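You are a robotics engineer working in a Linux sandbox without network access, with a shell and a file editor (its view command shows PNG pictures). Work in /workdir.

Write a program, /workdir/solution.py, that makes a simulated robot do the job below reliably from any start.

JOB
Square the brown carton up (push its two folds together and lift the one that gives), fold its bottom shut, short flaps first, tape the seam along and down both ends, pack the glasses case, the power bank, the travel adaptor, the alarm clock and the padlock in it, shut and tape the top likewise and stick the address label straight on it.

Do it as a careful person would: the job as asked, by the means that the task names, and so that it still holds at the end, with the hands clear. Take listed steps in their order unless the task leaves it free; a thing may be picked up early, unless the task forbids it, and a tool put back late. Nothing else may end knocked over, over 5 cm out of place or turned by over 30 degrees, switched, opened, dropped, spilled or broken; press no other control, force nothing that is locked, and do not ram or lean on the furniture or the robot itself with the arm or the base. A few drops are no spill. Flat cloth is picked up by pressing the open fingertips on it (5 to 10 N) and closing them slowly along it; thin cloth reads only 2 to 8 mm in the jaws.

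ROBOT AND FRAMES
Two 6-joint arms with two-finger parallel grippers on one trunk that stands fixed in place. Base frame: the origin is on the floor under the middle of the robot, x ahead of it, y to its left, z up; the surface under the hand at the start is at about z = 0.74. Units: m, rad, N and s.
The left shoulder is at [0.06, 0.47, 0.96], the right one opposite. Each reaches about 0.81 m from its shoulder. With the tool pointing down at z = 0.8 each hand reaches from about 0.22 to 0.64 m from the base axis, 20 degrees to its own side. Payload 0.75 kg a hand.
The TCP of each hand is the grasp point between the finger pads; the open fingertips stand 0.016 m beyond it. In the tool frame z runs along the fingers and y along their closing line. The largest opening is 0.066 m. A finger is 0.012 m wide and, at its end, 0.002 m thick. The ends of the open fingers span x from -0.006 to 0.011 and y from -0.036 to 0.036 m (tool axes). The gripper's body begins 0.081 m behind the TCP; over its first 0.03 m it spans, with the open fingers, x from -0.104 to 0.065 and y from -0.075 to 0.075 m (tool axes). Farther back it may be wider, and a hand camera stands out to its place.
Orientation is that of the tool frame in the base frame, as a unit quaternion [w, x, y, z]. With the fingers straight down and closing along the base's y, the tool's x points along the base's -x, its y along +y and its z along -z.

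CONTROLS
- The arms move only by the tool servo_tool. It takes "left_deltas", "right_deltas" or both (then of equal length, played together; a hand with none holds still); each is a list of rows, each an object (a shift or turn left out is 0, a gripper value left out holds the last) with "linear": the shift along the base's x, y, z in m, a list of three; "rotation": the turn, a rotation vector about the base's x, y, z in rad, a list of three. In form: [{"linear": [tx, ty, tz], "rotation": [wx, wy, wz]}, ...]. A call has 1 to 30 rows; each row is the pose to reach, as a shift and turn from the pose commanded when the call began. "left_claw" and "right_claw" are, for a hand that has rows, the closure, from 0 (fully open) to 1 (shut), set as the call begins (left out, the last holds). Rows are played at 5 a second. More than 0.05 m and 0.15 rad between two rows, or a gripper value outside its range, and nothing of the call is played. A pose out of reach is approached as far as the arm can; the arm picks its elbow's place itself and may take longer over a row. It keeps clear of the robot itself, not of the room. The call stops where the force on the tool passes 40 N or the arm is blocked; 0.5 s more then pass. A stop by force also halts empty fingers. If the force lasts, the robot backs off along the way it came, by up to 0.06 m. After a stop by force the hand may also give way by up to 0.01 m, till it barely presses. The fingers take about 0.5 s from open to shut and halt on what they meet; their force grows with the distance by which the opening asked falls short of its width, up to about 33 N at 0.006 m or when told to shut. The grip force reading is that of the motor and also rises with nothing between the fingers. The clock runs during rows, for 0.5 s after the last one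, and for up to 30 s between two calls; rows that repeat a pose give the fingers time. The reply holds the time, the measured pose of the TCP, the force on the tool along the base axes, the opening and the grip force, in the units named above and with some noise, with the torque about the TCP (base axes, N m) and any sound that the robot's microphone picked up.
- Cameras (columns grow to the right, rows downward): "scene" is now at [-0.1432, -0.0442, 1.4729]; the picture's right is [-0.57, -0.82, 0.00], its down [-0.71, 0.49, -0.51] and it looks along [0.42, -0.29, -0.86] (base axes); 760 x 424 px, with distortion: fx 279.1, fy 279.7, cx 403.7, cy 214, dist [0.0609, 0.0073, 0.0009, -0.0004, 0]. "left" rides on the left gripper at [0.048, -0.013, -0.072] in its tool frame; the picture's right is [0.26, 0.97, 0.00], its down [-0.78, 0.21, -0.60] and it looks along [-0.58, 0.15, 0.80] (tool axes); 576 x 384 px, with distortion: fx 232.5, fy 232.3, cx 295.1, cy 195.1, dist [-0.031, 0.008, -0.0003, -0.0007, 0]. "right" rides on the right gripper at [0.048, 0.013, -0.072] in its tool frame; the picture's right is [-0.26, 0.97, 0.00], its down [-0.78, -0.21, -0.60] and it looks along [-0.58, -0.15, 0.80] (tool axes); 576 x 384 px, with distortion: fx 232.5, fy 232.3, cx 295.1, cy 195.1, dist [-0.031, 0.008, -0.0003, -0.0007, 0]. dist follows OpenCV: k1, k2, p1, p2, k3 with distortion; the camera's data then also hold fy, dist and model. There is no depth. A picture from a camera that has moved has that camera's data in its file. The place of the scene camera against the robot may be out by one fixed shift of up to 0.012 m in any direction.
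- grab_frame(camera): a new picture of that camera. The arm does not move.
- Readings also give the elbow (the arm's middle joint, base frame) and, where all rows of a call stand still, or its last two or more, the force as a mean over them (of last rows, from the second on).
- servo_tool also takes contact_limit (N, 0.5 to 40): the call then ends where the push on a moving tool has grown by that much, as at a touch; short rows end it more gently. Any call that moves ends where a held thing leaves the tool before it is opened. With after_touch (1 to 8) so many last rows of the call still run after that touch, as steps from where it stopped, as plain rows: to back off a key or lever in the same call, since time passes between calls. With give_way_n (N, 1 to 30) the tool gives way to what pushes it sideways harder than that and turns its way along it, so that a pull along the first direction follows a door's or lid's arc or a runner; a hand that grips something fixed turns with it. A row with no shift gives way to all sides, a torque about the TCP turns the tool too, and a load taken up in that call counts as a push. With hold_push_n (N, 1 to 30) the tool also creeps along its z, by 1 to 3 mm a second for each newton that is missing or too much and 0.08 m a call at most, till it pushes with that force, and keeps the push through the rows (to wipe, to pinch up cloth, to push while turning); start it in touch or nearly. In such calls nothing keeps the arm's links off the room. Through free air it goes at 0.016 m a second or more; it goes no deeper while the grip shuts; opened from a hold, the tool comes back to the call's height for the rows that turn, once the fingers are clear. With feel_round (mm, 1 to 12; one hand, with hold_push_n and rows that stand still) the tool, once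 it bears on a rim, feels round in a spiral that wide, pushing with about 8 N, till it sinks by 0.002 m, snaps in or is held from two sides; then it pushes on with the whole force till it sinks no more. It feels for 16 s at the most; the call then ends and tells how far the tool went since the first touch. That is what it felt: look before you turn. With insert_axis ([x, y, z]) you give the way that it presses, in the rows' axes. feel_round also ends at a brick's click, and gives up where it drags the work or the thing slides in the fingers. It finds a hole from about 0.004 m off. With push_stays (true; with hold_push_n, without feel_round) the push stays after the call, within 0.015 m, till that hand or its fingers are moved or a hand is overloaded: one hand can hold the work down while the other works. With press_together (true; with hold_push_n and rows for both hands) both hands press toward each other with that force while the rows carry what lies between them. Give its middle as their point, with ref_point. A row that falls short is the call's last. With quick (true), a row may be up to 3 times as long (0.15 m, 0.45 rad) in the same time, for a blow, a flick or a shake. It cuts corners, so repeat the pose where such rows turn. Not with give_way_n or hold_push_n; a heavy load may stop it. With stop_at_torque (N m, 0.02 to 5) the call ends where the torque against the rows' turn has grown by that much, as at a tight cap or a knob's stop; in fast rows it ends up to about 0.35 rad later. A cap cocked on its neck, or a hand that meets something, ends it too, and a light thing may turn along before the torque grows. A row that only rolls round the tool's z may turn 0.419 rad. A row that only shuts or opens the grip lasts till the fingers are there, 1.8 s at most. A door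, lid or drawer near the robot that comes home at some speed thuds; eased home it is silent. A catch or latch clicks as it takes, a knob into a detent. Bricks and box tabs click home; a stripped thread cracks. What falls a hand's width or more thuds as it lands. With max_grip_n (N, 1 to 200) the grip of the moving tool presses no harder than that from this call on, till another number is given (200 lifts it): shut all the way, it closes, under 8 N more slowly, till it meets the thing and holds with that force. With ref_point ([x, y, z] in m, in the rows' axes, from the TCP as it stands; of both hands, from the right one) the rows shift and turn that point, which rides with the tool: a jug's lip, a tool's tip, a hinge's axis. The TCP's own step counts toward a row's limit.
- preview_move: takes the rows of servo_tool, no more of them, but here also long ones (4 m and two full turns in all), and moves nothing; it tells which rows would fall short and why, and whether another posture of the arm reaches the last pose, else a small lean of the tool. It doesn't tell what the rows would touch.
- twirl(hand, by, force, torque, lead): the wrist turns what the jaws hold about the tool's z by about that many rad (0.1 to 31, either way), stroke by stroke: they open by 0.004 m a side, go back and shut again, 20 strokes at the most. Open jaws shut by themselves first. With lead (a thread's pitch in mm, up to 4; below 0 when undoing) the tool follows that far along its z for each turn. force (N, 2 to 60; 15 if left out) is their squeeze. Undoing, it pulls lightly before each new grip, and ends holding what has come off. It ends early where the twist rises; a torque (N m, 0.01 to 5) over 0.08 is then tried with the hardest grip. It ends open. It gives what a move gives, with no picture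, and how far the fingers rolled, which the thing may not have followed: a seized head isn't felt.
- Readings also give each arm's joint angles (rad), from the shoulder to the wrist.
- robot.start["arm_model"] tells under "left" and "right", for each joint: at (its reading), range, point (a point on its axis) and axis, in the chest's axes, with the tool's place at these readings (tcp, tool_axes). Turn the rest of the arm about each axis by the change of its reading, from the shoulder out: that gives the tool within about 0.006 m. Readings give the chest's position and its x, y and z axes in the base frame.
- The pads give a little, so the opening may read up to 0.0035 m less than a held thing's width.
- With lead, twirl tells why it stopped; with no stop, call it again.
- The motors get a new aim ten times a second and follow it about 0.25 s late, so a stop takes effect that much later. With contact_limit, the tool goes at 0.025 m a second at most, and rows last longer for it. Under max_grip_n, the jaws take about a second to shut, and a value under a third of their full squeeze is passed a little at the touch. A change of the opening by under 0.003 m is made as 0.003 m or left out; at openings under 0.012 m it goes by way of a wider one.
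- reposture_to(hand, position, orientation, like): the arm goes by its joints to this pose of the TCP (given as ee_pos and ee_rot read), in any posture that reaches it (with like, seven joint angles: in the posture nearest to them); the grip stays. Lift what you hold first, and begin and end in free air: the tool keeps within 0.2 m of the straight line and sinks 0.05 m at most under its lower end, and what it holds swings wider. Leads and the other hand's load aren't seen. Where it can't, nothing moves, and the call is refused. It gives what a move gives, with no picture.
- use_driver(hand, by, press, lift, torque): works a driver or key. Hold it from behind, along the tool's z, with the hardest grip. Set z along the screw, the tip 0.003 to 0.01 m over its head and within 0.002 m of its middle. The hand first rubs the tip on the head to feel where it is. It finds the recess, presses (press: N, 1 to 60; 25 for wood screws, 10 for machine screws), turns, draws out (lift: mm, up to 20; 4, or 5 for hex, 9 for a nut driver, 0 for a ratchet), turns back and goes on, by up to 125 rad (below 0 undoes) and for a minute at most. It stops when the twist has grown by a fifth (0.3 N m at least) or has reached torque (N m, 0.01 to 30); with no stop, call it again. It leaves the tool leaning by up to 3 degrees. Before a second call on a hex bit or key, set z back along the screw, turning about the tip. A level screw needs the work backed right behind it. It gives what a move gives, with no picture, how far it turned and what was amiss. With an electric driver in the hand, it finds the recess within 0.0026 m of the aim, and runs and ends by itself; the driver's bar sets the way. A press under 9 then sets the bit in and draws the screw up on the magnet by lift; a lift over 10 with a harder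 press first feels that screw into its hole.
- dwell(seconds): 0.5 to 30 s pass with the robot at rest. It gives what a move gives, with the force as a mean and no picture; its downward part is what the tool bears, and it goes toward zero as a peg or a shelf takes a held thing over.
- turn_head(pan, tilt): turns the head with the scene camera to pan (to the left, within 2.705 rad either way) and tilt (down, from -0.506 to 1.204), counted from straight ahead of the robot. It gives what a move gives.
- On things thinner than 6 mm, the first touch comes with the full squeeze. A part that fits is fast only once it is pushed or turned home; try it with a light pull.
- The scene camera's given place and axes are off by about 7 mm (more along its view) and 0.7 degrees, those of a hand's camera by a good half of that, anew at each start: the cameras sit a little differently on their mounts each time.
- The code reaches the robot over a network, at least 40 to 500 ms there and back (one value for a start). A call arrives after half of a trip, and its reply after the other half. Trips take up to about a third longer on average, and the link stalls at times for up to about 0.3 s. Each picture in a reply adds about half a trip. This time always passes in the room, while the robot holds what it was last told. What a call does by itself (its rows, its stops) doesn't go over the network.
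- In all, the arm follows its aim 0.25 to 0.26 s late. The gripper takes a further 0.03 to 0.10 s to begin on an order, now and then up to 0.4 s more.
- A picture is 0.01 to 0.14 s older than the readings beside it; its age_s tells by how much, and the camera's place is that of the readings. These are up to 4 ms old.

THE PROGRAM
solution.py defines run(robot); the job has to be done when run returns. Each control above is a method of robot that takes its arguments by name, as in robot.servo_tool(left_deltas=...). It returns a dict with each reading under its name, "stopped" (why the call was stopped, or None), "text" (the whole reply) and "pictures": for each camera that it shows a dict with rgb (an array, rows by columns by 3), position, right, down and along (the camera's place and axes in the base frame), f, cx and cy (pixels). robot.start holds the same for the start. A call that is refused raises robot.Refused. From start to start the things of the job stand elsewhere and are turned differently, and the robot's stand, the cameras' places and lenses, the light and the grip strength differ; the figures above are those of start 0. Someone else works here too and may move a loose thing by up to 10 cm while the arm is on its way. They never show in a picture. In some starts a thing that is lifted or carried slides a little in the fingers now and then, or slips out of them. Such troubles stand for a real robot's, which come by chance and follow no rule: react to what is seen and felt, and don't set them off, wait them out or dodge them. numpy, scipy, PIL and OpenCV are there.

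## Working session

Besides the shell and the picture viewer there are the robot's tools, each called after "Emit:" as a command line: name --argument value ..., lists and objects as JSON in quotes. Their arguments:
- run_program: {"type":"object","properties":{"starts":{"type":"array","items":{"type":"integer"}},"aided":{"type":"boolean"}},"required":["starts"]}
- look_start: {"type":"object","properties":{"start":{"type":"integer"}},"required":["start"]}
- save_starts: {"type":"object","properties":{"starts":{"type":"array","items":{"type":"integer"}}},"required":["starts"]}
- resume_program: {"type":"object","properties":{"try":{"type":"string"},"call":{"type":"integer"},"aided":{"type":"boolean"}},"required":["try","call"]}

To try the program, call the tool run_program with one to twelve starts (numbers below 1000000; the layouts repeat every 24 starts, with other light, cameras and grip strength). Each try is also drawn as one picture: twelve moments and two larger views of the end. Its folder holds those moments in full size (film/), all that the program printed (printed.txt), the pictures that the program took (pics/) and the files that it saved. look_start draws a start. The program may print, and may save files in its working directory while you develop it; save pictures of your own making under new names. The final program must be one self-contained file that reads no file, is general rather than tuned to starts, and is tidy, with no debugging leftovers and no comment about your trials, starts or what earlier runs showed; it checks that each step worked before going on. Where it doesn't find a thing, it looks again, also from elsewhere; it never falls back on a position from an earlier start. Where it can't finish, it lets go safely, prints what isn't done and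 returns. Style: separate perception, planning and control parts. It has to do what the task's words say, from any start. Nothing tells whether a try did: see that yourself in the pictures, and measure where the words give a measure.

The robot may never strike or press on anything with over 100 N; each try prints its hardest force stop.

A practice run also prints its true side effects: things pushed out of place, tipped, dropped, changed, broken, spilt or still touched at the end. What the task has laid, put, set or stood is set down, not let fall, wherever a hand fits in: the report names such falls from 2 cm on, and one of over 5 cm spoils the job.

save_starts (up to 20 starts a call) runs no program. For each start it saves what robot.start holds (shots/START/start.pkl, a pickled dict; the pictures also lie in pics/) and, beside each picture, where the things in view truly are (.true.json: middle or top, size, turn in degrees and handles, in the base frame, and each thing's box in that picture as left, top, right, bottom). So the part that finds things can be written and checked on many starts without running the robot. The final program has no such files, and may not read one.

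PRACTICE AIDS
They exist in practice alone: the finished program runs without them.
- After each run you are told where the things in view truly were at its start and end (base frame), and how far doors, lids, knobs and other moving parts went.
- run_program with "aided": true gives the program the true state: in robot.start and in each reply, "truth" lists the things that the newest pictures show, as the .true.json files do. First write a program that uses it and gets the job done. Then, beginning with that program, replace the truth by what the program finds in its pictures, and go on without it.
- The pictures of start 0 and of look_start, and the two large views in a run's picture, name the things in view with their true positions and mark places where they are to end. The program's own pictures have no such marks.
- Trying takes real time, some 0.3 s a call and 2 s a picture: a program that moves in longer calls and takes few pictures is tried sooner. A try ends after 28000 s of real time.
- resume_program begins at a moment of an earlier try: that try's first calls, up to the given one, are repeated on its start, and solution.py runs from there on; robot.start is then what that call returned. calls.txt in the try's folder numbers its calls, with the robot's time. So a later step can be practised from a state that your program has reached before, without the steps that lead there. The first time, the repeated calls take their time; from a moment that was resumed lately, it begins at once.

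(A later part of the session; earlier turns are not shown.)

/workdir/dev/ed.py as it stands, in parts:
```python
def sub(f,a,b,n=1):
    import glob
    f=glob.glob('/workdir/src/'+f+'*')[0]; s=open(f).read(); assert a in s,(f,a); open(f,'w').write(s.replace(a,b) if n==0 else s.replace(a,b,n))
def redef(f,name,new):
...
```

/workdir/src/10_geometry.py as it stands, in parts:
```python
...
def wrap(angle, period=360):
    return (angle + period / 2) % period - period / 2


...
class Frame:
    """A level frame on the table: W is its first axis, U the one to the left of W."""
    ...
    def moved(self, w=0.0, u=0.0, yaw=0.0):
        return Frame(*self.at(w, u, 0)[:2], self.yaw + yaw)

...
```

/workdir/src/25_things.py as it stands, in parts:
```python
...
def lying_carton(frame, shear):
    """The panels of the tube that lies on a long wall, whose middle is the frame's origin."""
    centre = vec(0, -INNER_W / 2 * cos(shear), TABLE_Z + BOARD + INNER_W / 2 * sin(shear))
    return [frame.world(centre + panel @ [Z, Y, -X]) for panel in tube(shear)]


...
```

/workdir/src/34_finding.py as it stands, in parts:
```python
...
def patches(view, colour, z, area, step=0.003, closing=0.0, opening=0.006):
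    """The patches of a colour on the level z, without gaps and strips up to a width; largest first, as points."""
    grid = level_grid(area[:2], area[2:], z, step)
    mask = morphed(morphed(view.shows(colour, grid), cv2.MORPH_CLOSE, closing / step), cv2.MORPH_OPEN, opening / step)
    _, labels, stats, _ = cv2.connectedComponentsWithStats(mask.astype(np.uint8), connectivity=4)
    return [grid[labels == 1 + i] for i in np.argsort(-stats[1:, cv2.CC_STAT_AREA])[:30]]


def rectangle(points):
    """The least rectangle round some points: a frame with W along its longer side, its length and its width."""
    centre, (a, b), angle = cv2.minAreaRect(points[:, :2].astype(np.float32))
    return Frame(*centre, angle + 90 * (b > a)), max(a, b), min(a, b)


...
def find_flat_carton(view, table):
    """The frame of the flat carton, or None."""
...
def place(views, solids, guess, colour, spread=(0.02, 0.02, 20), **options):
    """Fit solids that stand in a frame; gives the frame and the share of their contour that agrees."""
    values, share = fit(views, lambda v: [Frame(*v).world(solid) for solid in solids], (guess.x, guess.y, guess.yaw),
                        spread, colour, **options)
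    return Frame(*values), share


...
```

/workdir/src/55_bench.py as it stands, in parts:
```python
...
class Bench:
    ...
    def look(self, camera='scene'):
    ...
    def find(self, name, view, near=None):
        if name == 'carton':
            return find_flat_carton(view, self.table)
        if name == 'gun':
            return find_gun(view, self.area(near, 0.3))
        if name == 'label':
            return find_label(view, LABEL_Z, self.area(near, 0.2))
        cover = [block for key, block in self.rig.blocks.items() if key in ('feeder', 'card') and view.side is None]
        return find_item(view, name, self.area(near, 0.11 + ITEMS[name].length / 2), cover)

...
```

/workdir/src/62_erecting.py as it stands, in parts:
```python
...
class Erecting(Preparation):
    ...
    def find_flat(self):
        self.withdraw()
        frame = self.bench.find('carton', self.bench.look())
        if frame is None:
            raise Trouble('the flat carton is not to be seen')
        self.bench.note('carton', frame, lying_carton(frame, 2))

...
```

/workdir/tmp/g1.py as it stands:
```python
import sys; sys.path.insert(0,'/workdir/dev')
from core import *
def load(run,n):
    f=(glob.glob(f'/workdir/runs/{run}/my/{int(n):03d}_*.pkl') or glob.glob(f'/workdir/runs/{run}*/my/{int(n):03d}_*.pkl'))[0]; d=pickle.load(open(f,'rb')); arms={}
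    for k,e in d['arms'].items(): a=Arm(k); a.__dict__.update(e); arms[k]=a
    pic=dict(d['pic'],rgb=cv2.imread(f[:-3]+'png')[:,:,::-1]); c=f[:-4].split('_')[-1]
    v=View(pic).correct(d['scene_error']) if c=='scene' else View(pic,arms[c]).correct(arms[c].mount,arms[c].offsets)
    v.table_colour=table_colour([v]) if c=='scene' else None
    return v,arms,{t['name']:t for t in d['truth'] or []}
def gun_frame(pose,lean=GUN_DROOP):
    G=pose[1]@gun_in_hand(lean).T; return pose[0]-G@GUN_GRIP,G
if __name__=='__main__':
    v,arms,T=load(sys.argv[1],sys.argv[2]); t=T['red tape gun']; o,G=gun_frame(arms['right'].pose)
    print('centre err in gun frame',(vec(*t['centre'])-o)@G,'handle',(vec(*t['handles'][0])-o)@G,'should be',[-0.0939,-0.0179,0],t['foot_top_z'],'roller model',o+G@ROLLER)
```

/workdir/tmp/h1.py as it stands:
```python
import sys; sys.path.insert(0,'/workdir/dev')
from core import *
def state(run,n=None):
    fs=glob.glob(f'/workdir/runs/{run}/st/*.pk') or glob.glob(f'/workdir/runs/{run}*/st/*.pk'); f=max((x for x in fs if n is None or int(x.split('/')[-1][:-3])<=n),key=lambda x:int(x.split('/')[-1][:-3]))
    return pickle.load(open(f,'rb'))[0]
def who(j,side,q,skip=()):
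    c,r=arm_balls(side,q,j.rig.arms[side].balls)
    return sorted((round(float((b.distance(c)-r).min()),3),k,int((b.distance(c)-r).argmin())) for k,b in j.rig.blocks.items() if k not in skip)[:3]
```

```bash
cd /workdir && python3 - <<'E'
import sys; sys.path.insert(0,'/workdir/dev')
from ed import *
redef('34','find_flat_carton','''def find_flat_carton(view, table, near=None):
    """The frame of the flat carton, which may hang over the table's near edge; or None."""
    area = table[0] + 0.012, 0.8, table[2] + 0.02, table[3] - 0.02
    middles = [rectangle(points)[0] for points in patches(view, is_board, TABLE_Z + 0.01, area, 0.004, 0.02, 0.16)[:2]]
    guesses = [Frame(m.x, m.y, wrap(m.yaw - 90, 180)).moved(w, INNER_W / 2) for m in middles for w in (0, -0.04)]
    fits = [place([view], lying_carton(BASE, 2), guess, is_board, (0.03, 0.03, 8), reaches=(12, 8, 4, 2))
            for guess in guesses + [near] if guess]
    frame, share = max(fits, key=lambda entry: entry[1], default=(None, 0))
    return frame if share > 0.4 else None
''')
sub('55','find_flat_carton(view, self.table)','find_flat_carton(view, self.table, near)')
sub('62',"self.bench.find('carton', self.bench.look())","self.bench.find('carton', self.bench.look(), self.carton)")
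E
cd tmp; cat > t3.py <<'E'
from g1 import *
from h1 import state
v,arms,T=load('118_start12',134); j=state('118_start12',134); print(find_flat_carton(v,j.bench.table),[ (t['centre'],t.get('yaw')) for k,t in T.items() if k in('brown carton','brown carton left wall')])
E
python3 t3.py; cd ..; cat src/55_bench.py | sed -n 1,123p | grep -v '^$'; sed -n '/    def look_round/,/    def home_in/p' src/60_job.py | grep -v '^$'
```

```text
(0.3773, -0.2436, 13.7) [([0.377, -0.246, 0.742], -77.0)]
# ======================================================================== what is known of the bench
class Bench:
    """Keeps track of the table and the things on it from pictures, and tells the rig what is in its way."""
    def __init__(self, rig):
        self.rig = rig
        self.tints = {}                # how each camera renders the table top
        self.table = None
        self.overview = None           # the scene camera's latest picture
        self.places = {}               # the frames of the carton, the gun, the label and the items on the table
        self.gun_rest = 'side'
    def look(self, camera='scene'):
        view = self.rig.look(camera)
        if camera not in self.tints:
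            self.tints[camera] = table_colour([view])
        view.table_colour = self.tints[camera]
        if camera == 'scene':
            self.overview = view
        return view
    def note(self, name, frame, solids=None):
        """Record where a thing is; None if it has left the table. The carton's size comes from its solids."""
        if name == 'carton':
            blocks = {name: block_round(frame, frame.local(np.concatenate(solids)))}
        else:
            shape = {'gun': partial(gun_blocks, rest=self.gun_rest), 'label': lambda f: {'feeder': feeder_block(f)}}
            blocks = shape.get(name, lambda f: {name: item_block(name, f)})(frame or BASE)
        self.places[name] = frame
        self.rig.blocks.update(blocks)
        if frame is None:
            for key in blocks:
                del self.rig.blocks[key]
    def blocks(self, *without):
        return ROBOT_BODY + [block for name, block in self.rig.blocks.items() if name not in ('table', *without)]
    def fixed_blocks(self):
        return self.blocks('carton', *ITEMS)
    def loose_blocks(self, without):
        return [block for name, block in self.rig.blocks.items() if name in ITEMS and name != without]
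    def area(self, near=None, reach=0.14):
        """The part of the table that is searched: all in front of the card, or what lies round a frame."""
        whole = vec(self.table[0] + 0.005, 0.78, self.table[2] + 0.01, self.table[3] - 0.005)
        if near is None:
            return whole
        return np.clip(vec(near.x - reach, near.x + reach, near.y - reach, near.y + reach), whole[[0, 0, 2, 2]], whole[[1, 1, 3, 3]])
    def find(self, name, view, near=None):
        if name == 'carton':
            return find_flat_carton(view, self.table, near)
        if name == 'gun':
            return find_gun(view, self.area(near, 0.3))
        if name == 'label':
            return find_label(view, LABEL_Z, self.area(near, 0.2))
        cover = [block for key, block in self.rig.blocks.items() if key in ('feeder', 'card') and view.side is None]
        return find_item(view, name, self.area(near, 0.11 + ITEMS[name].length / 2), cover)
    def refind(self, name, view):
        """Look for a thing, first round its last place. That was seen from closer by, so it stands if it is near."""
        last = self.places[name]
        if name == 'gun':
            frame, self.gun_rest = find_fallen_gun(view, self.area())
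            return frame
        frame = self.find(name, view, last) or self.find(name, view)
        return last if frame and last and name in ITEMS and frame.gap(last)[0] < 0.025 else frame
    def in_view(self, *blocks):
        """Which of SPOTS the scene camera sees, past the robot, the feeder, the carton and these blocks."""
        view, blocks = self.overview, [self.rig.blocks['feeder'], self.rig.blocks['carton'], *blocks]
        points = SPOTS * (1, 1, 0) + (TABLE_Z + 0.015) * Z + 0.025 * np.array([X, -X, Y, -Y])[:, None]
        return (in_sight(view.position, points, blocks) & ~view.shows(is_dark, points)).all(0)
    def survey(self, view):
        """Note everything in a picture of the bench as it is set out; gives the names of what it does not show."""
        for name in ('carton', 'gun', 'label', *ITEMS):
            frame = self.find(name, view)
            if frame:
                self.note(name, frame, lying_carton(frame, 2))
            if frame and name == 'label':
                self.rig.blocks['card'] = find_card(view, self.table, frame) or self.rig.blocks['card']
        return [name for name in ('carton', 'gun', 'label', *ITEMS) if name not in self.places]
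    def calibrate(self, scene, hands):
        """Correct the arms and cameras by these pictures; whether the result agrees with them."""
        for side, views in hands.items():
            self.tints[side] = table_colour(views)
            for view in views:
                view.table_colour = self.tints[side]
        things = {name: (self.places[name], item_solid(name)[None], ITEM_LOOKS[name][0], is_dark) for name in ITEMS}
        things['label'] = self.places['label'], label_solid(LABEL_Z)[None], is_label, is_purple
        things['carton'] = self.places['carton'], np.array(lying_carton(BASE, 2)), is_board, is_dark
        calibration = Calibration(scene, hands, self.table, things)
        if calibration.solve() < 0.65:
            return False
        self.table, self.rig.scene_error = calibration.values['table'], calibration.values['scene']
        for side in hands:
            self.rig.arms[side].recalibrate(calibration.values[side, 'offsets'], calibration.values[side, 'mount'])
        return True
    def fit_carton(self, shape, guesses, spread):
        """Fit shape(frame, *rest) from each guess (x, y, yaw, *rest), note the best fit and give its rest."""
        def solids(values):
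            return shape(Frame(*values[:3]), *values[3:])
        def best_of(starts):
            fits = [fit([view], solids, start, spread, is_board, (16, 10, 6, 3, 2)) for start in starts]
            return max(fits, key=lambda result: coverage(view, solids(result[0])) + 200 * result[1])
        view = self.look()
        values, share = best_of(guesses)
        if share < 0.5:
            likeliest = sorted(guesses, key=lambda guess: -coverage(view, solids(guess)))[:4]
            values, share = best_of([values] + [slid_over(view, solids, guess) for guess in likeliest])
        if share < 0.25:
            raise Trouble('the carton is not to be made out')
        self.note('carton', Frame(*values[:3]), solids(values))
        return values[3:]
    def look_round(self):
        rig, bench = self.rig, self.bench
        rig.blocks.update(unknown=Block(BASE, (0, 2), (-2, 2), (0, 0.84)), card=Block(BASE, (0.66, 2), (-2, 2), (0, 1.02)))
        for side, arm in rig.arms.items():
            rig.reposture(side, arm.posture - vec(0, 0.08, 0, 0, 0, 0))
        self.withdraw()
        for pan, tilt in ((-0.25, 0.85), (0.1, 0.95), (-0.6, 0.9), (-0.25, 0.85)):
            rig.call('turn_head', pan=pan, tilt=tilt)
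            view = bench.look()
            if bench.table is None:
                bench.table = find_table(view)
            missing = bench.survey(view)
            if not missing and pan == -0.25:
                del rig.blocks['unknown']
                return
        raise Trouble('not found: ' + ', '.join(missing))
    def calibrate(self):
        rig, bench = self.rig, self.bench
        scene = bench.look()
        bench.survey(scene)
        items = np.mean([bench.places[name].at(0, 0, TABLE_Z) for name in ITEMS], 0)
        targets = {'left': (items + self.carton.at(0, 0.1, TABLE_Z)) / 2, 'right': self.carton.at(0, 0, TABLE_Z)}
        rig.blocks['unknown'] = Block(BASE, (0, 2), (-2, 2), (0, 0.82))
        hands = {side: [] for side in SIDES}
        for side in SIDES:
            for posture in calibration_postures(rig.look(side), targets[side], bench.blocks()):
                rig.travel(side, posture)
                hands[side].append(rig.look(side))
            self.withdraw(side)
        del rig.blocks['unknown']
        if not bench.calibrate(scene, hands):
            raise Trouble('the cameras do not agree')
        bench.survey(bench.look())
        self.plan = plan_sites(bench.table, bench.fixed_blocks(), self.carton, bench.places['label'])
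    def look_closer(self, side, target, facing, distances, slant=57):
        """A hand camera's picture of a point on a surface that faces this way."""
        rig = self.rig
        rig.travel(side, viewing_postures(rig.look(side), target, facing, distances, self.bench.blocks(), slant)[0])
        view = self.bench.look(side)
        self.withdraw(side)
        return view
    def seek(self, name, view):
        """Note where a thing lies on the table. If the overview does not show it, the hands' cameras look round."""
        bench = self.bench
        for side, x, y in ((None, 0, 0), ('right', 0.55, -0.45), ('left', 0.55, 0.1), ('right', 0.4, -0.8)):
            frame = bench.refind(name, self.look_closer(side, vec(x, y, TABLE_Z), Z, (0.3, 0.45), 35) if side else view)
            if frame and self.rig.blocks['carton'].distance(frame.at(0, 0, TABLE_Z + 0.08)) > 0:
                return bench.note(name, frame)
        raise Trouble(f'the {name} is not to be seen')
    def relocate(self, *names):
        """Look for things with the arms out of the way."""
        self.withdraw()
        view = self.bench.look()
        for name in names:
            self.seek(name, view)
    def home_in(self, side, name, hold):
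```

```bash
cd /workdir && dev/build dev
```

```text
(no output)
```

Emit:
run_program --starts '[3005,3007,3015,3000,3002,3012,3016,3023]' --aided true

```text
start 3005: the program ran to its end; ended at 1780 s after 840 calls; force stops 0; side effects: none; picture: runs/139_start3005/film.png
truly, at the start (base frame, m): glasses case middle [0.386, 0.136, 0.757], turned 74.0 degrees; brown carton inside top [0.357, -0.357, 0.841], turned -85.0 degrees; power bank middle [0.431, -0.06, 0.751], turned -94.0 degrees; travel adaptor middle [0.26, -0.168, 0.759], turned -68.0 degrees; alarm clock middle [0.339, -0.153, 0.752], turned -101.0 degrees; padlock middle [0.572, -0.167, 0.749], turned -108.0 degrees; address label middle [0.559, -0.018, 0.815], turned -75.0 degrees; folded teal t-shirt middle [0.419, 0.655, 0.771], turned -89.0 degrees; folded teal t-shirt middle [0.411, 0.646, 0.75], turned -91.0 degrees; brown carton left bottom flap middle [0.303, -0.334, 0.749], turned to 0.0 degrees (shut 90.0, open 0.0); brown carton front bottom flap middle [0.302, -0.362, 0.742], turned to 0.0 degrees (shut 90.0, open 0.0); brown carton left wall middle [0.396, -0.326, 0.749], turned to 2.0 degrees (shut 90.0, open 0.0); brown carton back bottom flap middle [0.32, -0.556, 0.752], turned to 0.0 degrees (shut 90.0, open 0.0); brown carton left top flap middle [0.489, -0.317, 0.749], turned to 0.0 degrees (shut 90.0, open 0.0); brown carton back wall middle [0.417, -0.547, 0.752], turned to 178.0 degrees (shut 90.0, open 0.0); brown carton front top flap middle [0.496, -0.344, 0.742], turned to 0.0 degrees (shut 90.0, open 0.0)
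truly, at the end (base frame, m): address label middle [0.325, -0.26, 0.84], turned -153.0 degrees; folded teal t-shirt middle [0.419, 0.655, 0.771], turned -89.0 degrees; folded teal t-shirt middle [0.411, 0.646, 0.75], turned -91.0 degrees
truly, parts that move: brown carton left bottom flap turns from 90 (shut) to 0 (open) degrees: 0 at the start, 0 to 106.1 on the way, 89.8 at the end; brown carton front bottom flap turns from 90 (shut) to 0 (open) degrees: 0 at the start, 0 to 90.3 on the way, 90 at the end; brown carton left wall turns from 90 (shut) to 0 (open) degrees: 2 at the start, 2 to 135 on the way, 90 at the end; brown carton back bottom flap turns from 90 (shut) to 0 (open) degrees: 0 at the start, -0.9 to 90.3 on the way, 90 at the end; brown carton left top flap turns from 90 (shut) to 0 (open) degrees: 0 at the start, 0 to 104.1 on the way, 89.9 at the end; brown carton back wall turns from 90 (shut) to 0 (open) degrees: 178 at the start, 45 to 178 on the way, 90 at the end; brown carton front top flap turns from 90 (shut) to 0 (open) degrees: 0 at the start, -2.2 to 90.2 on the way, 90.1 at the end; brown carton back top flap turns from 90 (shut) to 0 (open) degrees: 0 at the start, -1.9 to 90.3 on the way, 90.2 at the end

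start 3007: the program ran to its end; ended at 1975 s after 864 calls; force stops 1, the hardest at 40 N; side effects: none; picture: runs/139_start3007/film.png
truly, at the start (base frame, m): glasses case middle [0.435, 0.219, 0.757], turned 166.0 degrees; brown carton inside top [0.513, -0.276, 0.841], turned -93.0 degrees; power bank middle [0.385, 0.066, 0.751], turned 107.0 degrees; travel adaptor middle [0.407, -0.086, 0.759], turned -54.0 degrees; alarm clock middle [0.522, 0.024, 0.752], turned -133.0 degrees; padlock middle [0.634, -0.103, 0.749], turned 97.0 degrees; address label middle [0.64, 0.1, 0.815], turned -65.0 degrees; folded teal t-shirt middle [0.519, 0.755, 0.771], turned -89.0 degrees; folded teal t-shirt middle [0.511, 0.746, 0.75], turned -91.0 degrees; brown carton front bottom flap middle [0.457, -0.273, 0.742], turned to 0.0 degrees (shut 90.0, open 0.0); brown carton left bottom flap middle [0.462, -0.246, 0.749], turned to 0.0 degrees (shut 90.0, open 0.0); brown carton back bottom flap middle [0.449, -0.468, 0.752], turned to 0.0 degrees (shut 90.0, open 0.0); brown carton right bottom flap middle [0.451, -0.496, 0.745], turned to -0.0 degrees (shut 90.0, open 0.0); brown carton left wall middle [0.556, -0.25, 0.749], turned to 2.0 degrees (shut 90.0, open 0.0); brown carton back wall middle [0.546, -0.472, 0.752], turned to 178.0 degrees (shut 90.0, open 0.0); brown carton left top flap middle [0.649, -0.254, 0.749], turned to 0.0 degrees (shut 90.0, open 0.0)
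truly, at the end (base frame, m): address label middle [0.393, -0.212, 0.84], turned -151.0 degrees
truly, parts that move: brown carton front bottom flap turns from 90 (shut) to 0 (open) degrees: 0 at the start, -0.4 to 90.3 on the way, 90 at the end; brown carton left bottom flap turns from 90 (shut) to 0 (open) degrees: 0 at the start, 0 to 106.4 on the way, 89.8 at the end; brown carton back bottom flap turns from 90 (shut) to 0 (open) degrees: 0 at the start, -0.7 to 90.2 on the way, 90.1 at the end; brown carton right bottom flap turns from 90 (shut) to 0 (open) degrees: -0 at the start, -0 to 121.3 on the way, 89.8 at the end; brown carton left wall turns from 90 (shut) to 0 (open) degrees: 2 at the start, 2 to 135 on the way, 90.1 at the end; brown carton back wall turns from 90 (shut) to 0 (open) degrees: 178 at the start, 45 to 178 on the way, 89.9 at the end; brown carton left top flap turns from 90 (shut) to 0 (open) degrees: 0 at the start, 0 to 106.3 on the way, 89.9 at the end; brown carton front top flap turns from 90 (shut) to 0 (open) degrees: 0 at the start, -1.7 to 90.2 on the way, 90.1 at the end

start 3015: the program ran to its end; ended at 1902 s after 815 calls; force stops 0; side effects: none; picture: runs/139_start3015/film.png
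truly, at the start (base frame, m): brown carton middle [0.447, -0.295, 0.742], turned -90.0 degrees; glasses case middle [0.387, 0.063, 0.757], turned -2.0 degrees; brown carton inside top [0.405, -0.295, 0.841], turned -90.0 degrees; power bank middle [0.436, -0.023, 0.751], turned -166.0 degrees; travel adaptor middle [0.398, 0.157, 0.759], turned -98.0 degrees; alarm clock middle [0.437, -0.107, 0.752], turned -95.0 degrees; padlock middle [0.608, -0.148, 0.749], turned 90.0 degrees; address label middle [0.58, 0.018, 0.815], turned -90.0 degrees; brown carton back bottom flap middle [0.349, -0.49, 0.752], turned to 0.0 degrees (shut 90.0, open 0.0); brown carton back wall middle [0.447, -0.49, 0.752], turned to 178.0 degrees (shut 90.0, open 0.0); brown carton front bottom flap middle [0.349, -0.295, 0.742], turned to 0.0 degrees (shut 90.0, open 0.0); brown carton left bottom flap middle [0.353, -0.267, 0.749], turned to 0.0 degrees (shut 90.0, open 0.0); brown carton left wall middle [0.447, -0.267, 0.749], turned to 2.0 degrees (shut 90.0, open 0.0); brown carton back top flap middle [0.545, -0.49, 0.752], turned to 0.0 degrees (shut 90.0, open 0.0); brown carton front top flap middle [0.545, -0.295, 0.742], turned to 0.0 degrees (shut 90.0, open 0.0); brown carton left top flap middle [0.541, -0.267, 0.749], turned to 0.0 degrees (shut 90.0, open 0.0)
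truly, at the end (base frame, m): address label middle [0.329, -0.216, 0.84], turned -177.0 degrees; folded teal t-shirt middle [0.469, 0.705, 0.771], turned -89.0 degrees; brown carton right top flap middle [0.376, -0.313, 0.834], turned to 90.0 degrees (shut 90.0, open 0.0); folded teal t-shirt middle [0.461, 0.696, 0.75], turned -91.0 degrees
truly, parts that move: brown carton back bottom flap turns from 90 (shut) to 0 (open) degrees: 0 at the start, 0 to 90.2 on the way, 90.1 at the end; brown carton back wall turns from 90 (shut) to 0 (open) degrees: 178 at the start, 45 to 178 on the way, 90 at the end; brown carton front bottom flap turns from 90 (shut) to 0 (open) degrees: 0 at the start, -0.5 to 90.3 on the way, 90 at the end; brown carton left bottom flap turns from 90 (shut) to 0 (open) degrees: 0 at the start, 0 to 106.1 on the way, 89.8 at the end; brown carton left wall turns from 90 (shut) to 0 (open) degrees: 2 at the start, 2 to 135 on the way, 90 at the end; brown carton back top flap turns from 90 (shut) to 0 (open) degrees: 0 at the start, -1.6 to 90.3 on the way, 90.2 at the end; brown carton front top flap turns from 90 (shut) to 0 (open) degrees: 0 at the start, -2.6 to 90.2 on the way, 90.1 at the end; brown carton left top flap turns from 90 (shut) to 0 (open) degrees: 0 at the start, 0 to 101.4 on the way, 90 at the end

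start 3000: the program ran to its end; ended at 1858 s after 828 calls; force stops 1, the hardest at 40 N; side effects: none; picture: runs/139_start3000/film.png
truly, at the start (base frame, m): brown carton middle [0.463, -0.35, 0.742], turned -74.0 degrees; glasses case middle [0.347, 0.028, 0.757], turned 35.0 degrees; brown carton inside top [0.422, -0.362, 0.841], turned -74.0 degrees; power bank middle [0.388, -0.081, 0.751], turned -9.0 degrees; travel adaptor middle [0.293, -0.174, 0.759], turned 52.0 degrees; alarm clock middle [0.413, -0.169, 0.752], turned -84.0 degrees; padlock middle [0.582, -0.141, 0.749], turned -131.0 degrees; address label middle [0.545, 0.013, 0.815], turned -107.0 degrees; folded teal t-shirt middle [0.419, 0.655, 0.771], turned -89.0 degrees; folded teal t-shirt middle [0.411, 0.646, 0.75], turned -91.0 degrees; brown carton left bottom flap middle [0.365, -0.349, 0.749], turned to 0.0 degrees (shut 90.0, open 0.0); brown carton front bottom flap middle [0.369, -0.377, 0.742], turned to 0.0 degrees (shut 90.0, open 0.0); brown carton left wall middle [0.455, -0.324, 0.749], turned to 2.0 degrees (shut 90.0, open 0.0); brown carton back bottom flap middle [0.422, -0.565, 0.752], turned to 0.0 degrees (shut 90.0, open 0.0); brown carton back wall middle [0.516, -0.538, 0.752], turned to 178.0 degrees (shut 90.0, open 0.0); brown carton left top flap middle [0.546, -0.298, 0.749], turned to 0.0 degrees (shut 90.0, open 0.0)
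truly, at the end (base frame, m): address label middle [0.33, -0.221, 0.84], turned -175.0 degrees; folded teal t-shirt middle [0.419, 0.655, 0.771], turned -89.0 degrees; folded teal t-shirt middle [0.411, 0.646, 0.75], turned -91.0 degrees; brown carton right top flap middle [0.38, -0.308, 0.834], turned to 89.9 degrees (shut 90.0, open 0.0)
truly, parts that move: brown carton left bottom flap turns from 90 (shut) to 0 (open) degrees: 0 at the start, 0 to 107.1 on the way, 89.8 at the end; brown carton front bottom flap turns from 90 (shut) to 0 (open) degrees: 0 at the start, -0.7 to 90.3 on the way, 90 at the end; brown carton left wall turns from 90 (shut) to 0 (open) degrees: 2 at the start, 2 to 135 on the way, 89.8 at the end; brown carton back bottom flap turns from 90 (shut) to 0 (open) degrees: 0 at the start, 0 to 90.2 on the way, 90.1 at the end; brown carton back wall turns from 90 (shut) to 0 (open) degrees: 178 at the start, 45 to 178 on the way, 90.2 at the end; brown carton left top flap turns from 90 (shut) to 0 (open) degrees: 0 at the start, 0 to 104.3 on the way, 89.9 at the end; brown carton front top flap turns from 90 (shut) to 0 (open) degrees: 0 at the start, -2.7 to 90.2 on the way, 90.1 at the end; brown carton right bottom flap turns from 90 (shut) to 0 (open) degrees: -0 at the start, -0 to 121.5 on the way, 89.8 at the end

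start 3002: the program ran to its end; ended at 1903 s after 893 calls; force stops 0; side effects: none; picture: runs/139_start3002/film.png
truly, at the start (base frame, m): glasses case middle [0.468, 0.088, 0.757], turned 71.0 degrees; brown carton inside top [0.426, -0.348, 0.841], turned -91.0 degrees; power bank middle [0.365, 0.022, 0.751], turned -78.0 degrees; travel adaptor middle [0.361, -0.107, 0.759], turned -179.0 degrees; alarm clock middle [0.495, -0.143, 0.752], turned -147.0 degrees; padlock middle [0.636, -0.128, 0.749], turned 106.0 degrees; address label middle [0.598, 0.052, 0.815], turned -122.0 degrees; folded teal t-shirt middle [0.519, 0.655, 0.771], turned -89.0 degrees; folded teal t-shirt middle [0.511, 0.646, 0.75], turned -91.0 degrees; brown carton left wall middle [0.469, -0.321, 0.749], turned to 2.0 degrees (shut 90.0, open 0.0); brown carton left bottom flap middle [0.375, -0.319, 0.749], turned to 0.0 degrees (shut 90.0, open 0.0); brown carton front bottom flap middle [0.371, -0.347, 0.742], turned to 0.0 degrees (shut 90.0, open 0.0); brown carton back wall middle [0.465, -0.543, 0.752], turned to 178.0 degrees (shut 90.0, open 0.0); brown carton back bottom flap middle [0.367, -0.541, 0.752], turned to 0.0 degrees (shut 90.0, open 0.0); brown carton left top flap middle [0.563, -0.322, 0.749], turned to 0.0 degrees (shut 90.0, open 0.0); brown carton front top flap middle [0.566, -0.35, 0.742], turned to 0.0 degrees (shut 90.0, open 0.0)
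truly, at the end (base frame, m): address label middle [0.367, -0.197, 0.84], turned -172.0 degrees
truly, parts that move: brown carton left wall turns from 90 (shut) to 0 (open) degrees: 2 at the start, 2 to 135 on the way, 90 at the end; brown carton left bottom flap turns from 90 (shut) to 0 (open) degrees: 0 at the start, 0 to 106.5 on the way, 89.8 at the end; brown carton front bottom flap turns from 90 (shut) to 0 (open) degrees: 0 at the start, -0.4 to 90.3 on the way, 90 at the end; brown carton back wall turns from 90 (shut) to 0 (open) degrees: 178 at the start, 45 to 178 on the way, 90 at the end; brown carton back bottom flap turns from 90 (shut) to 0 (open) degrees: 0 at the start, 0 to 90.3 on the way, 90 at the end; brown carton left top flap turns from 90 (shut) to 0 (open) degrees: 0 at the start, 0 to 104.6 on the way, 90 at the end; brown carton front top flap turns from 90 (shut) to 0 (open) degrees: 0 at the start, -2.7 to 90.3 on the way, 90.1 at the end; brown carton back top flap turns from 90 (shut) to 0 (open) degrees: 0 at the start, -1.8 to 90.3 on the way, 90.2 at the end

start 3012: the program ran to its end; ended at 2265 s after 1082 calls; force stops 0; side effects: none; picture: runs/139_start3012/film.png
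truly, at the start (base frame, m): glasses case middle [0.402, 0.0, 0.757], turned 7.0 degrees; brown carton inside top [0.523, -0.35, 0.841], turned -89.0 degrees; power bank middle [0.505, -0.131, 0.751], turned 71.0 degrees; travel adaptor middle [0.411, -0.121, 0.759], turned -72.0 degrees; alarm clock middle [0.631, 0.089, 0.752], turned -177.0 degrees; padlock middle [0.409, 0.127, 0.749], turned -77.0 degrees; address label middle [0.62, -0.068, 0.815], turned -81.0 degrees; folded teal t-shirt middle [0.519, 0.655, 0.771], turned -89.0 degrees; folded teal t-shirt middle [0.511, 0.646, 0.75], turned -91.0 degrees; brown carton left bottom flap middle [0.471, -0.324, 0.749], turned to 0.0 degrees (shut 90.0, open 0.0); brown carton front bottom flap middle [0.467, -0.351, 0.742], turned to 0.0 degrees (shut 90.0, open 0.0); brown carton back bottom flap middle [0.471, -0.546, 0.752], turned to 0.0 degrees (shut 90.0, open 0.0); brown carton left wall middle [0.564, -0.322, 0.749], turned to 2.0 degrees (shut 90.0, open 0.0); brown carton right bottom flap middle [0.475, -0.574, 0.745], turned to -0.0 degrees (shut 90.0, open 0.0); brown carton back wall middle [0.568, -0.544, 0.752], turned to 178.0 degrees (shut 90.0, open 0.0); brown carton left top flap middle [0.658, -0.32, 0.749], turned to 0.0 degrees (shut 90.0, open 0.0)
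truly, at the end (base frame, m): brown carton middle [0.565, -0.35, 0.742], turned -89.0 degrees; glasses case middle [0.401, -0.905, 0.757], turned 0.0 degrees; brown carton inside top [0.523, -0.35, 0.841], turned -89.0 degrees; power bank middle [0.439, -0.133, 0.751], turned 54.0 degrees; travel adaptor middle [0.352, -0.745, 0.759], turned -60.0 degrees; alarm clock middle [0.631, 0.089, 0.752], turned -177.0 degrees; padlock middle [0.409, 0.127, 0.749], turned -77.0 degrees; address label middle [0.62, -0.068, 0.815], turned -81.0 degrees
truly, parts that move: brown carton left bottom flap turns from 90 (shut) to 0 (open) degrees: 0 at the start, 0 to 0 on the way, 0 at the end; brown carton front bottom flap turns from 90 (shut) to 0 (open) degrees: 0 at the start, 0 to 0 on the way, 0 at the end; brown carton back bottom flap turns from 90 (shut) to 0 (open) degrees: 0 at the start, 0 to 0 on the way, 0 at the end; brown carton left wall turns from 90 (shut) to 0 (open) degrees: 2 at the start, 2 to 2 on the way, 2 at the end; brown carton right bottom flap turns from 90 (shut) to 0 (open) degrees: -0 at the start, -0 to -0 on the way, -0 at the end; brown carton back wall turns from 90 (shut) to 0 (open) degrees: 178 at the start, 178 to 178 on the way, 178 at the end; brown carton left top flap turns from 90 (shut) to 0 (open) degrees: 0 at the start, 0 to 0 on the way, 0 at the end; brown carton back top flap turns from 90 (shut) to 0 (open) degrees: -0 at the start, -0 to -0 on the way, -0 at the end
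/workdir/dev/hooks.py:151: RuntimeWarning: invalid value encountered in arcsin
  r=_pp(name,f,*a); print('PUSH',Dev.n,name,f,round(a[-1]-0.4,1),r and (r.side,(r.poses[2][0]-r.poses[1][0]).round(3),r.downward,round(float(deg(np.arcsin(-r.poses[1][1][2,2])))))); return r

start 3016: the program ran to its end; ended at 1781 s after 845 calls; force stops 0; side effects: none; picture: runs/139_start3016/film.png
truly, at the start (base frame, m): glasses case middle [0.434, 0.169, 0.757], turned 9.0 degrees; brown carton inside top [0.466, -0.246, 0.841], turned -83.0 degrees; power bank middle [0.377, 0.022, 0.751], turned -175.0 degrees; travel adaptor middle [0.365, -0.084, 0.759], turned 128.0 degrees; alarm clock middle [0.49, -0.034, 0.752], turned -84.0 degrees; padlock middle [0.554, 0.075, 0.749], turned 15.0 degrees; address label middle [0.646, 0.086, 0.815], turned -86.0 degrees; brown carton front bottom flap middle [0.411, -0.253, 0.742], turned to 0.0 degrees (shut 90.0, open 0.0); brown carton left bottom flap middle [0.411, -0.225, 0.749], turned to 0.0 degrees (shut 90.0, open 0.0); brown carton back bottom flap middle [0.436, -0.446, 0.752], turned to 0.0 degrees (shut 90.0, open 0.0); brown carton left wall middle [0.504, -0.213, 0.749], turned to 2.0 degrees (shut 90.0, open 0.0); brown carton right bottom flap middle [0.443, -0.473, 0.745], turned to -0.0 degrees (shut 90.0, open 0.0); brown carton back wall middle [0.533, -0.434, 0.752], turned to 178.0 degrees (shut 90.0, open 0.0); brown carton left top flap middle [0.597, -0.202, 0.749], turned to 0.0 degrees (shut 90.0, open 0.0); brown carton front top flap middle [0.605, -0.228, 0.742], turned to 0.0 degrees (shut 90.0, open 0.0); brown carton back top flap middle [0.629, -0.422, 0.752], turned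 to 0.0 degrees (shut 90.0, open 0.0)
truly, at the end (base frame, m): address label middle [0.36, -0.198, 0.84], turned -173.0 degrees
truly, parts that move: brown carton front bottom flap turns from 90 (shut) to 0 (open) degrees: 0 at the start, -0.5 to 90.3 on the way, 90.1 at the end; brown carton left bottom flap turns from 90 (shut) to 0 (open) degrees: 0 at the start, 0 to 107 on the way, 89.8 at the end; brown carton back bottom flap turns from 90 (shut) to 0 (open) degrees: 0 at the start, -1.2 to 90.2 on the way, 90 at the end; brown carton left wall turns from 90 (shut) to 0 (open) degrees: 2 at the start, 2 to 135 on the way, 90 at the end; brown carton right bottom flap turns from 90 (shut) to 0 (open) degrees: -0 at the start, -0 to 120.8 on the way, 89.8 at the end; brown carton back wall turns from 90 (shut) to 0 (open) degrees: 178 at the start, 45 to 178 on the way, 90 at the end; brown carton left top flap turns from 90 (shut) to 0 (open) degrees: 0 at the start, 0 to 104.4 on the way, 89.9 at the end; brown carton front top flap turns from 90 (shut) to 0 (open) degrees: 0 at the start, -2.4 to 90.2 on the way, 90.1 at the end

start 3023: the program ran to its end; ended at 1759 s after 845 calls; force stops 1, the hardest at 40 N; side effects: none; picture: runs/139_start3023/film.png
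truly, at the start (base frame, m): glasses case middle [0.412, 0.128, 0.757], turned 103.0 degrees; brown carton inside top [0.495, -0.303, 0.841], turned -91.0 degrees; power bank middle [0.366, 0.015, 0.751], turned 0.0 degrees; travel adaptor middle [0.517, -0.115, 0.759], turned 37.0 degrees; alarm clock middle [0.397, -0.115, 0.752], turned 5.0 degrees; padlock middle [0.314, -0.08, 0.749], turned -149.0 degrees; address label middle [0.616, -0.053, 0.815], turned -81.0 degrees; brown carton left bottom flap middle [0.444, -0.275, 0.749], turned to 0.0 degrees (shut 90.0, open 0.0); brown carton front bottom flap middle [0.44, -0.302, 0.742], turned to 0.0 degrees (shut 90.0, open 0.0); brown carton back bottom flap middle [0.437, -0.497, 0.752], turned to 0.0 degrees (shut 90.0, open 0.0); label feeder middle [0.634, -0.05, 0.777], turned -81.0 degrees; brown carton left wall middle [0.538, -0.276, 0.749], turned to 2.0 degrees (shut 90.0, open 0.0); brown carton back wall middle [0.535, -0.498, 0.752], turned to 178.0 degrees (shut 90.0, open 0.0); brown carton left top flap middle [0.632, -0.277, 0.749], turned to 0.0 degrees (shut 90.0, open 0.0); brown carton front top flap middle [0.635, -0.305, 0.742], turned to 0.0 degrees (shut 90.0, open 0.0)
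truly, at the end (base frame, m): address label middle [0.332, -0.225, 0.84], turned -148.0 degrees
truly, parts that move: brown carton left bottom flap turns from 90 (shut) to 0 (open) degrees: 0 at the start, 0 to 107.4 on the way, 89.8 at the end; brown carton front bottom flap turns from 90 (shut) to 0 (open) degrees: 0 at the start, -0.1 to 90.3 on the way, 90 at the end; brown carton back bottom flap turns from 90 (shut) to 0 (open) degrees: 0 at the start, 0 to 90.2 on the way, 90 at the end; brown carton left wall turns from 90 (shut) to 0 (open) degrees: 2 at the start, 2 to 135 on the way, 90 at the end; brown carton back wall turns from 90 (shut) to 0 (open) degrees: 178 at the start, 45 to 178 on the way, 90 at the end; brown carton left top flap turns from 90 (shut) to 0 (open) degrees: 0 at the start, 0 to 103 on the way, 89.9 at the end; brown carton front top flap turns from 90 (shut) to 0 (open) degrees: 0 at the start, -1.8 to 90.2 on the way, 90.1 at the end; brown carton right bottom flap turns from 90 (shut) to 0 (open) degrees: -0 at the start, -0 to 121.3 on the way, 89.8 at the end
```

```bash
cd /workdir; dev/ev 139 1300; for s in 3005 3007 3015 3000 3002 3016 3023; do echo $s $(grep -h "SIGHT\|STUCK" runs/139_start$s/log.txt | head -12 | sed 's/SIGHT ([^)]*)/S/; s/STUCK/k/' | tr '\n' ' '); done
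```

```text
== 139_start3000
<0:0> <1:6> <2:49> clear_next: (right hand): F 40 N  @84 clear_next:249 put_aside:258 carry:203 set_down:42 set_down:189 release:182 grip:182 hold:179  <3:148> <4:160> <5:189> <6:209> <7:264> B0 <8:370> <9:373> <10:419> <11:550> <12:624> B0 <13:730> <14:825> DONE 828 t=1858 cpu=133 
== 139_start3002
<0:0> <1:6> <2:48> <3:132> <4:154> <5:183> <6:203> <7:258> B0 <8:364> <9:367> <10:412> <11:600> <12:672> B0 <13:796> <14:890> DONE 893 t=1902 cpu=130 
== 139_start3005
<0:0> <1:6> <2:48> clear_next: the padlock is not where it was @119 clear_next:249 put_aside:258 carry:202 take:160 home_in:150 <3:148> <4:160> <5:189> <6:209> <7:264> B0 <8:368> <9:371> <10:416> <11:562> <12:636> B0 <13:742> <14:837> DONE 840 t=1780 cpu=139 
== 139_start3007
<0:0> <1:6> <2:47> PUSH 82 padlock (0.6511, -0.0978, 189.3) 0.0 ('right', array([-0.039, -0.006, 0. ]), 8, 48) <3:109> <4:131> <5:160> <6:180> <7:235> B0 <8:344> <9:347> turn_over: (left hand): F 40 N  @385 turn_over:30 tumble:133 squeeze:113  <10:398> pack_next: the glasses case is not where it was @408 pack_next:77 hand_across:55 carry:202 take:160 home_in:150 <11:585> <12:659> B0 <13:766> <14:861> DONE 864 t=1974 cpu=119 
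== 139_start3012
<0:0> <1:6> <2:48> clear_next: the power bank is not under the hand @92 clear_next:249 put_aside:258 carry:202 take:160 home_in:145 clear_next: the power bank is not under the hand @109 clear_next:249 put_aside:258 carry:202 take:160 home_in:145 PUSH 121 power bank (0.5022, -0.1411, 71.7) -0.4 ('right', array([-0.066, 0.022, 0. ]), 0, 70) PUSH 163 power bank (0.4726, -0.1112, 51.4) -0.4 ('left', array([-0.038, -0.048, 0. ]), 0, 48) PUSH 205 power bank (0.4490, -0.1458, 54.4) -0.4 ('right', array([0.036, 0.05 , 0. ]), 0, 90) PUSH 249 power bank (0.4649, -0.1296, 49.5) -0.4 ('left', array([-0.04 , -0.046, 0. ]), 0, 38) PUSH 293 power bank (0.4328, -0.1775, 52.2) -0.4 ('right', array([0.043, 0.055, 0. ]), 0, 90) PUSH 335 power bank (0.4491, -0.1560, 56.1) -0.4 ('right', array([-0.051, 0.034, 0. ]), 0, 90) PUSH 379 power bank (0.4329, -0.1182, 43.0) -0.4 ('right', array([0.045, 0.042, 0. ]), 0, 90) PUSH 421 power bank (0.4626, -0.0904, 44.0) -0.4 ('left', array([-0.044, -0.042, 0. ]), 0, 58) PUSH 463 power bank (0.4409, -0.1277, 51.0) -0.4 ('right', array([0.038, 0.047, 0. ]), 0, 90) PUSH 507 power bank (0.4551, -0.1116, 43.0) -0.4 ('left', array([-0.051, -0.048, 0. ]), 0, 48) PUSH 551 power bank (0.4168, -0.1582, 52.7) -0.4 ('right', array([0.037, 0.049, 0. ]), 0, 90) PUSH 593 power bank (0.4341, -0.1351, 52.2) -0.4 ('right', array([0.037, 0.048, 0. ]), 0, 90) PUSH 637 power bank (0.4472, -0.1178, 52.3) -0.4 ('right', array([0.037, 0.048, 0. ]), 0, 90) PUSH 681 power bank (0.4616, -0.0994, 52.1) -0.4 ('left', array([-0.037, -0.048, 0. ]), 0, 48) PUSH 723 power bank (0.4461, -0.1252, 52.5) -0.4 ('right', array([0.037, 0.048, 0. ]), 0, 90) PUSH 765 power bank (0.4716, -0.0923, 52.1) -0.4 ('left', array([-0.037, -0.048, 0. ]), 0, 48) PUSH 809 power bank (0.4389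, -0.1422, 54.6) -0.4 ('right', array([0.035, 0.05 , 0. ]), 0, 90) PUSH 851 power bank (0.4538, -0.1215, 50.4) -0.4 ('left', array([-0.039, -0.047, 0. ]), 0, 48) PUSH 895 power bank (0.4163, -0.1620, 51.7) -0.4 ('right', array([0.038, 0.048, 0. ]), 0, 90) PUSH 939 power bank (0.4362, -0.1360, 52.1) -0.4 ('right', array([0.038, 0.048, 0. ]), 0, 90) PUSH 983 power bank (0.4621, -0.0982, 51.4) -0.4 ('left', array([-0.038, -0.048, 0. ]), 0, 48) clear_next: cannot convert float NaN to integer WHERE 1025 ValueError clear_next:249 put_aside:258 carry:196 nudge:211 clear_next: cannot convert float NaN to integer WHERE 1037 ValueError clear_next:249 put_aside:258 carry:196 nudge:211 WHERE 1049 ValueError clear_next:249 put_aside:258 carry:196 nudge:211 WHERE 1061 ValueError clear_next:249 put_aside:258 carry:196 nudge:211 WHERE 1073 ValueError clear_next:249 put_aside:258 carry:196 nudge:211 FAILED 1082 
== 139_start3015
<0:0> <1:6> <2:49> <3:119> <4:131> <5:160> <6:180> <7:235> B0 <8:341> <9:344> <10:389> <11:537> <12:611> B0 <13:717> <14:812> DONE 815 t=1902 cpu=120 
== 139_start3016
<0:0> <1:6> <2:49> PUSH 116 padlock (0.5568, 0.0619, 110.0) -3.5 ('left', array([-0.048, 0.132, 0. ]), 0, 48) PUSH 142 padlock (0.5488, 0.1484, 49.6) -1.6 ('left', array([-0.03 , 0.026, 0. ]), 8, 70) <3:152> <4:164> <5:193> <6:213> <7:268> B0 <8:372> <9:375> <10:421> <11:569> <12:641> B0 <13:747> <14:842> DONE 845 t=1781 cpu=135 
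== 139_start3023
<0:0> <1:6> <2:49> <3:118> <4:140> <5:169> <6:189> <7:244> B0 <8:350> <9:353> turn_over: (right hand): F 40 N  @407 turn_over:30 tumble:133 squeeze:113  <10:420> <11:567> <12:641> B0 <13:747> <14:842> DONE 845 t=1759 cpu=128 
3005 S [ 3. -6.] 0 S [ 6. -3.] 1
3007 S [8. 0.] 1 S [ 9. -3.] 1
3015 S [11. 1.] -1 k -0.14 -0.005 x2 S [21. 4.] -2
3000 S [12. -3.] -2 k -0.14 -0.005 x2 S [12. -3.] -3
3002 S [ 7. -3.] -1 k -0.14 -0.005 x2 S [10. -2.] -2
3016 S [12. 3.] -3 S [13. 3.] -2
3023 S [ 2. -4.] 0 k -0.14 -0.005 x2 S [8. 0.] 0
```

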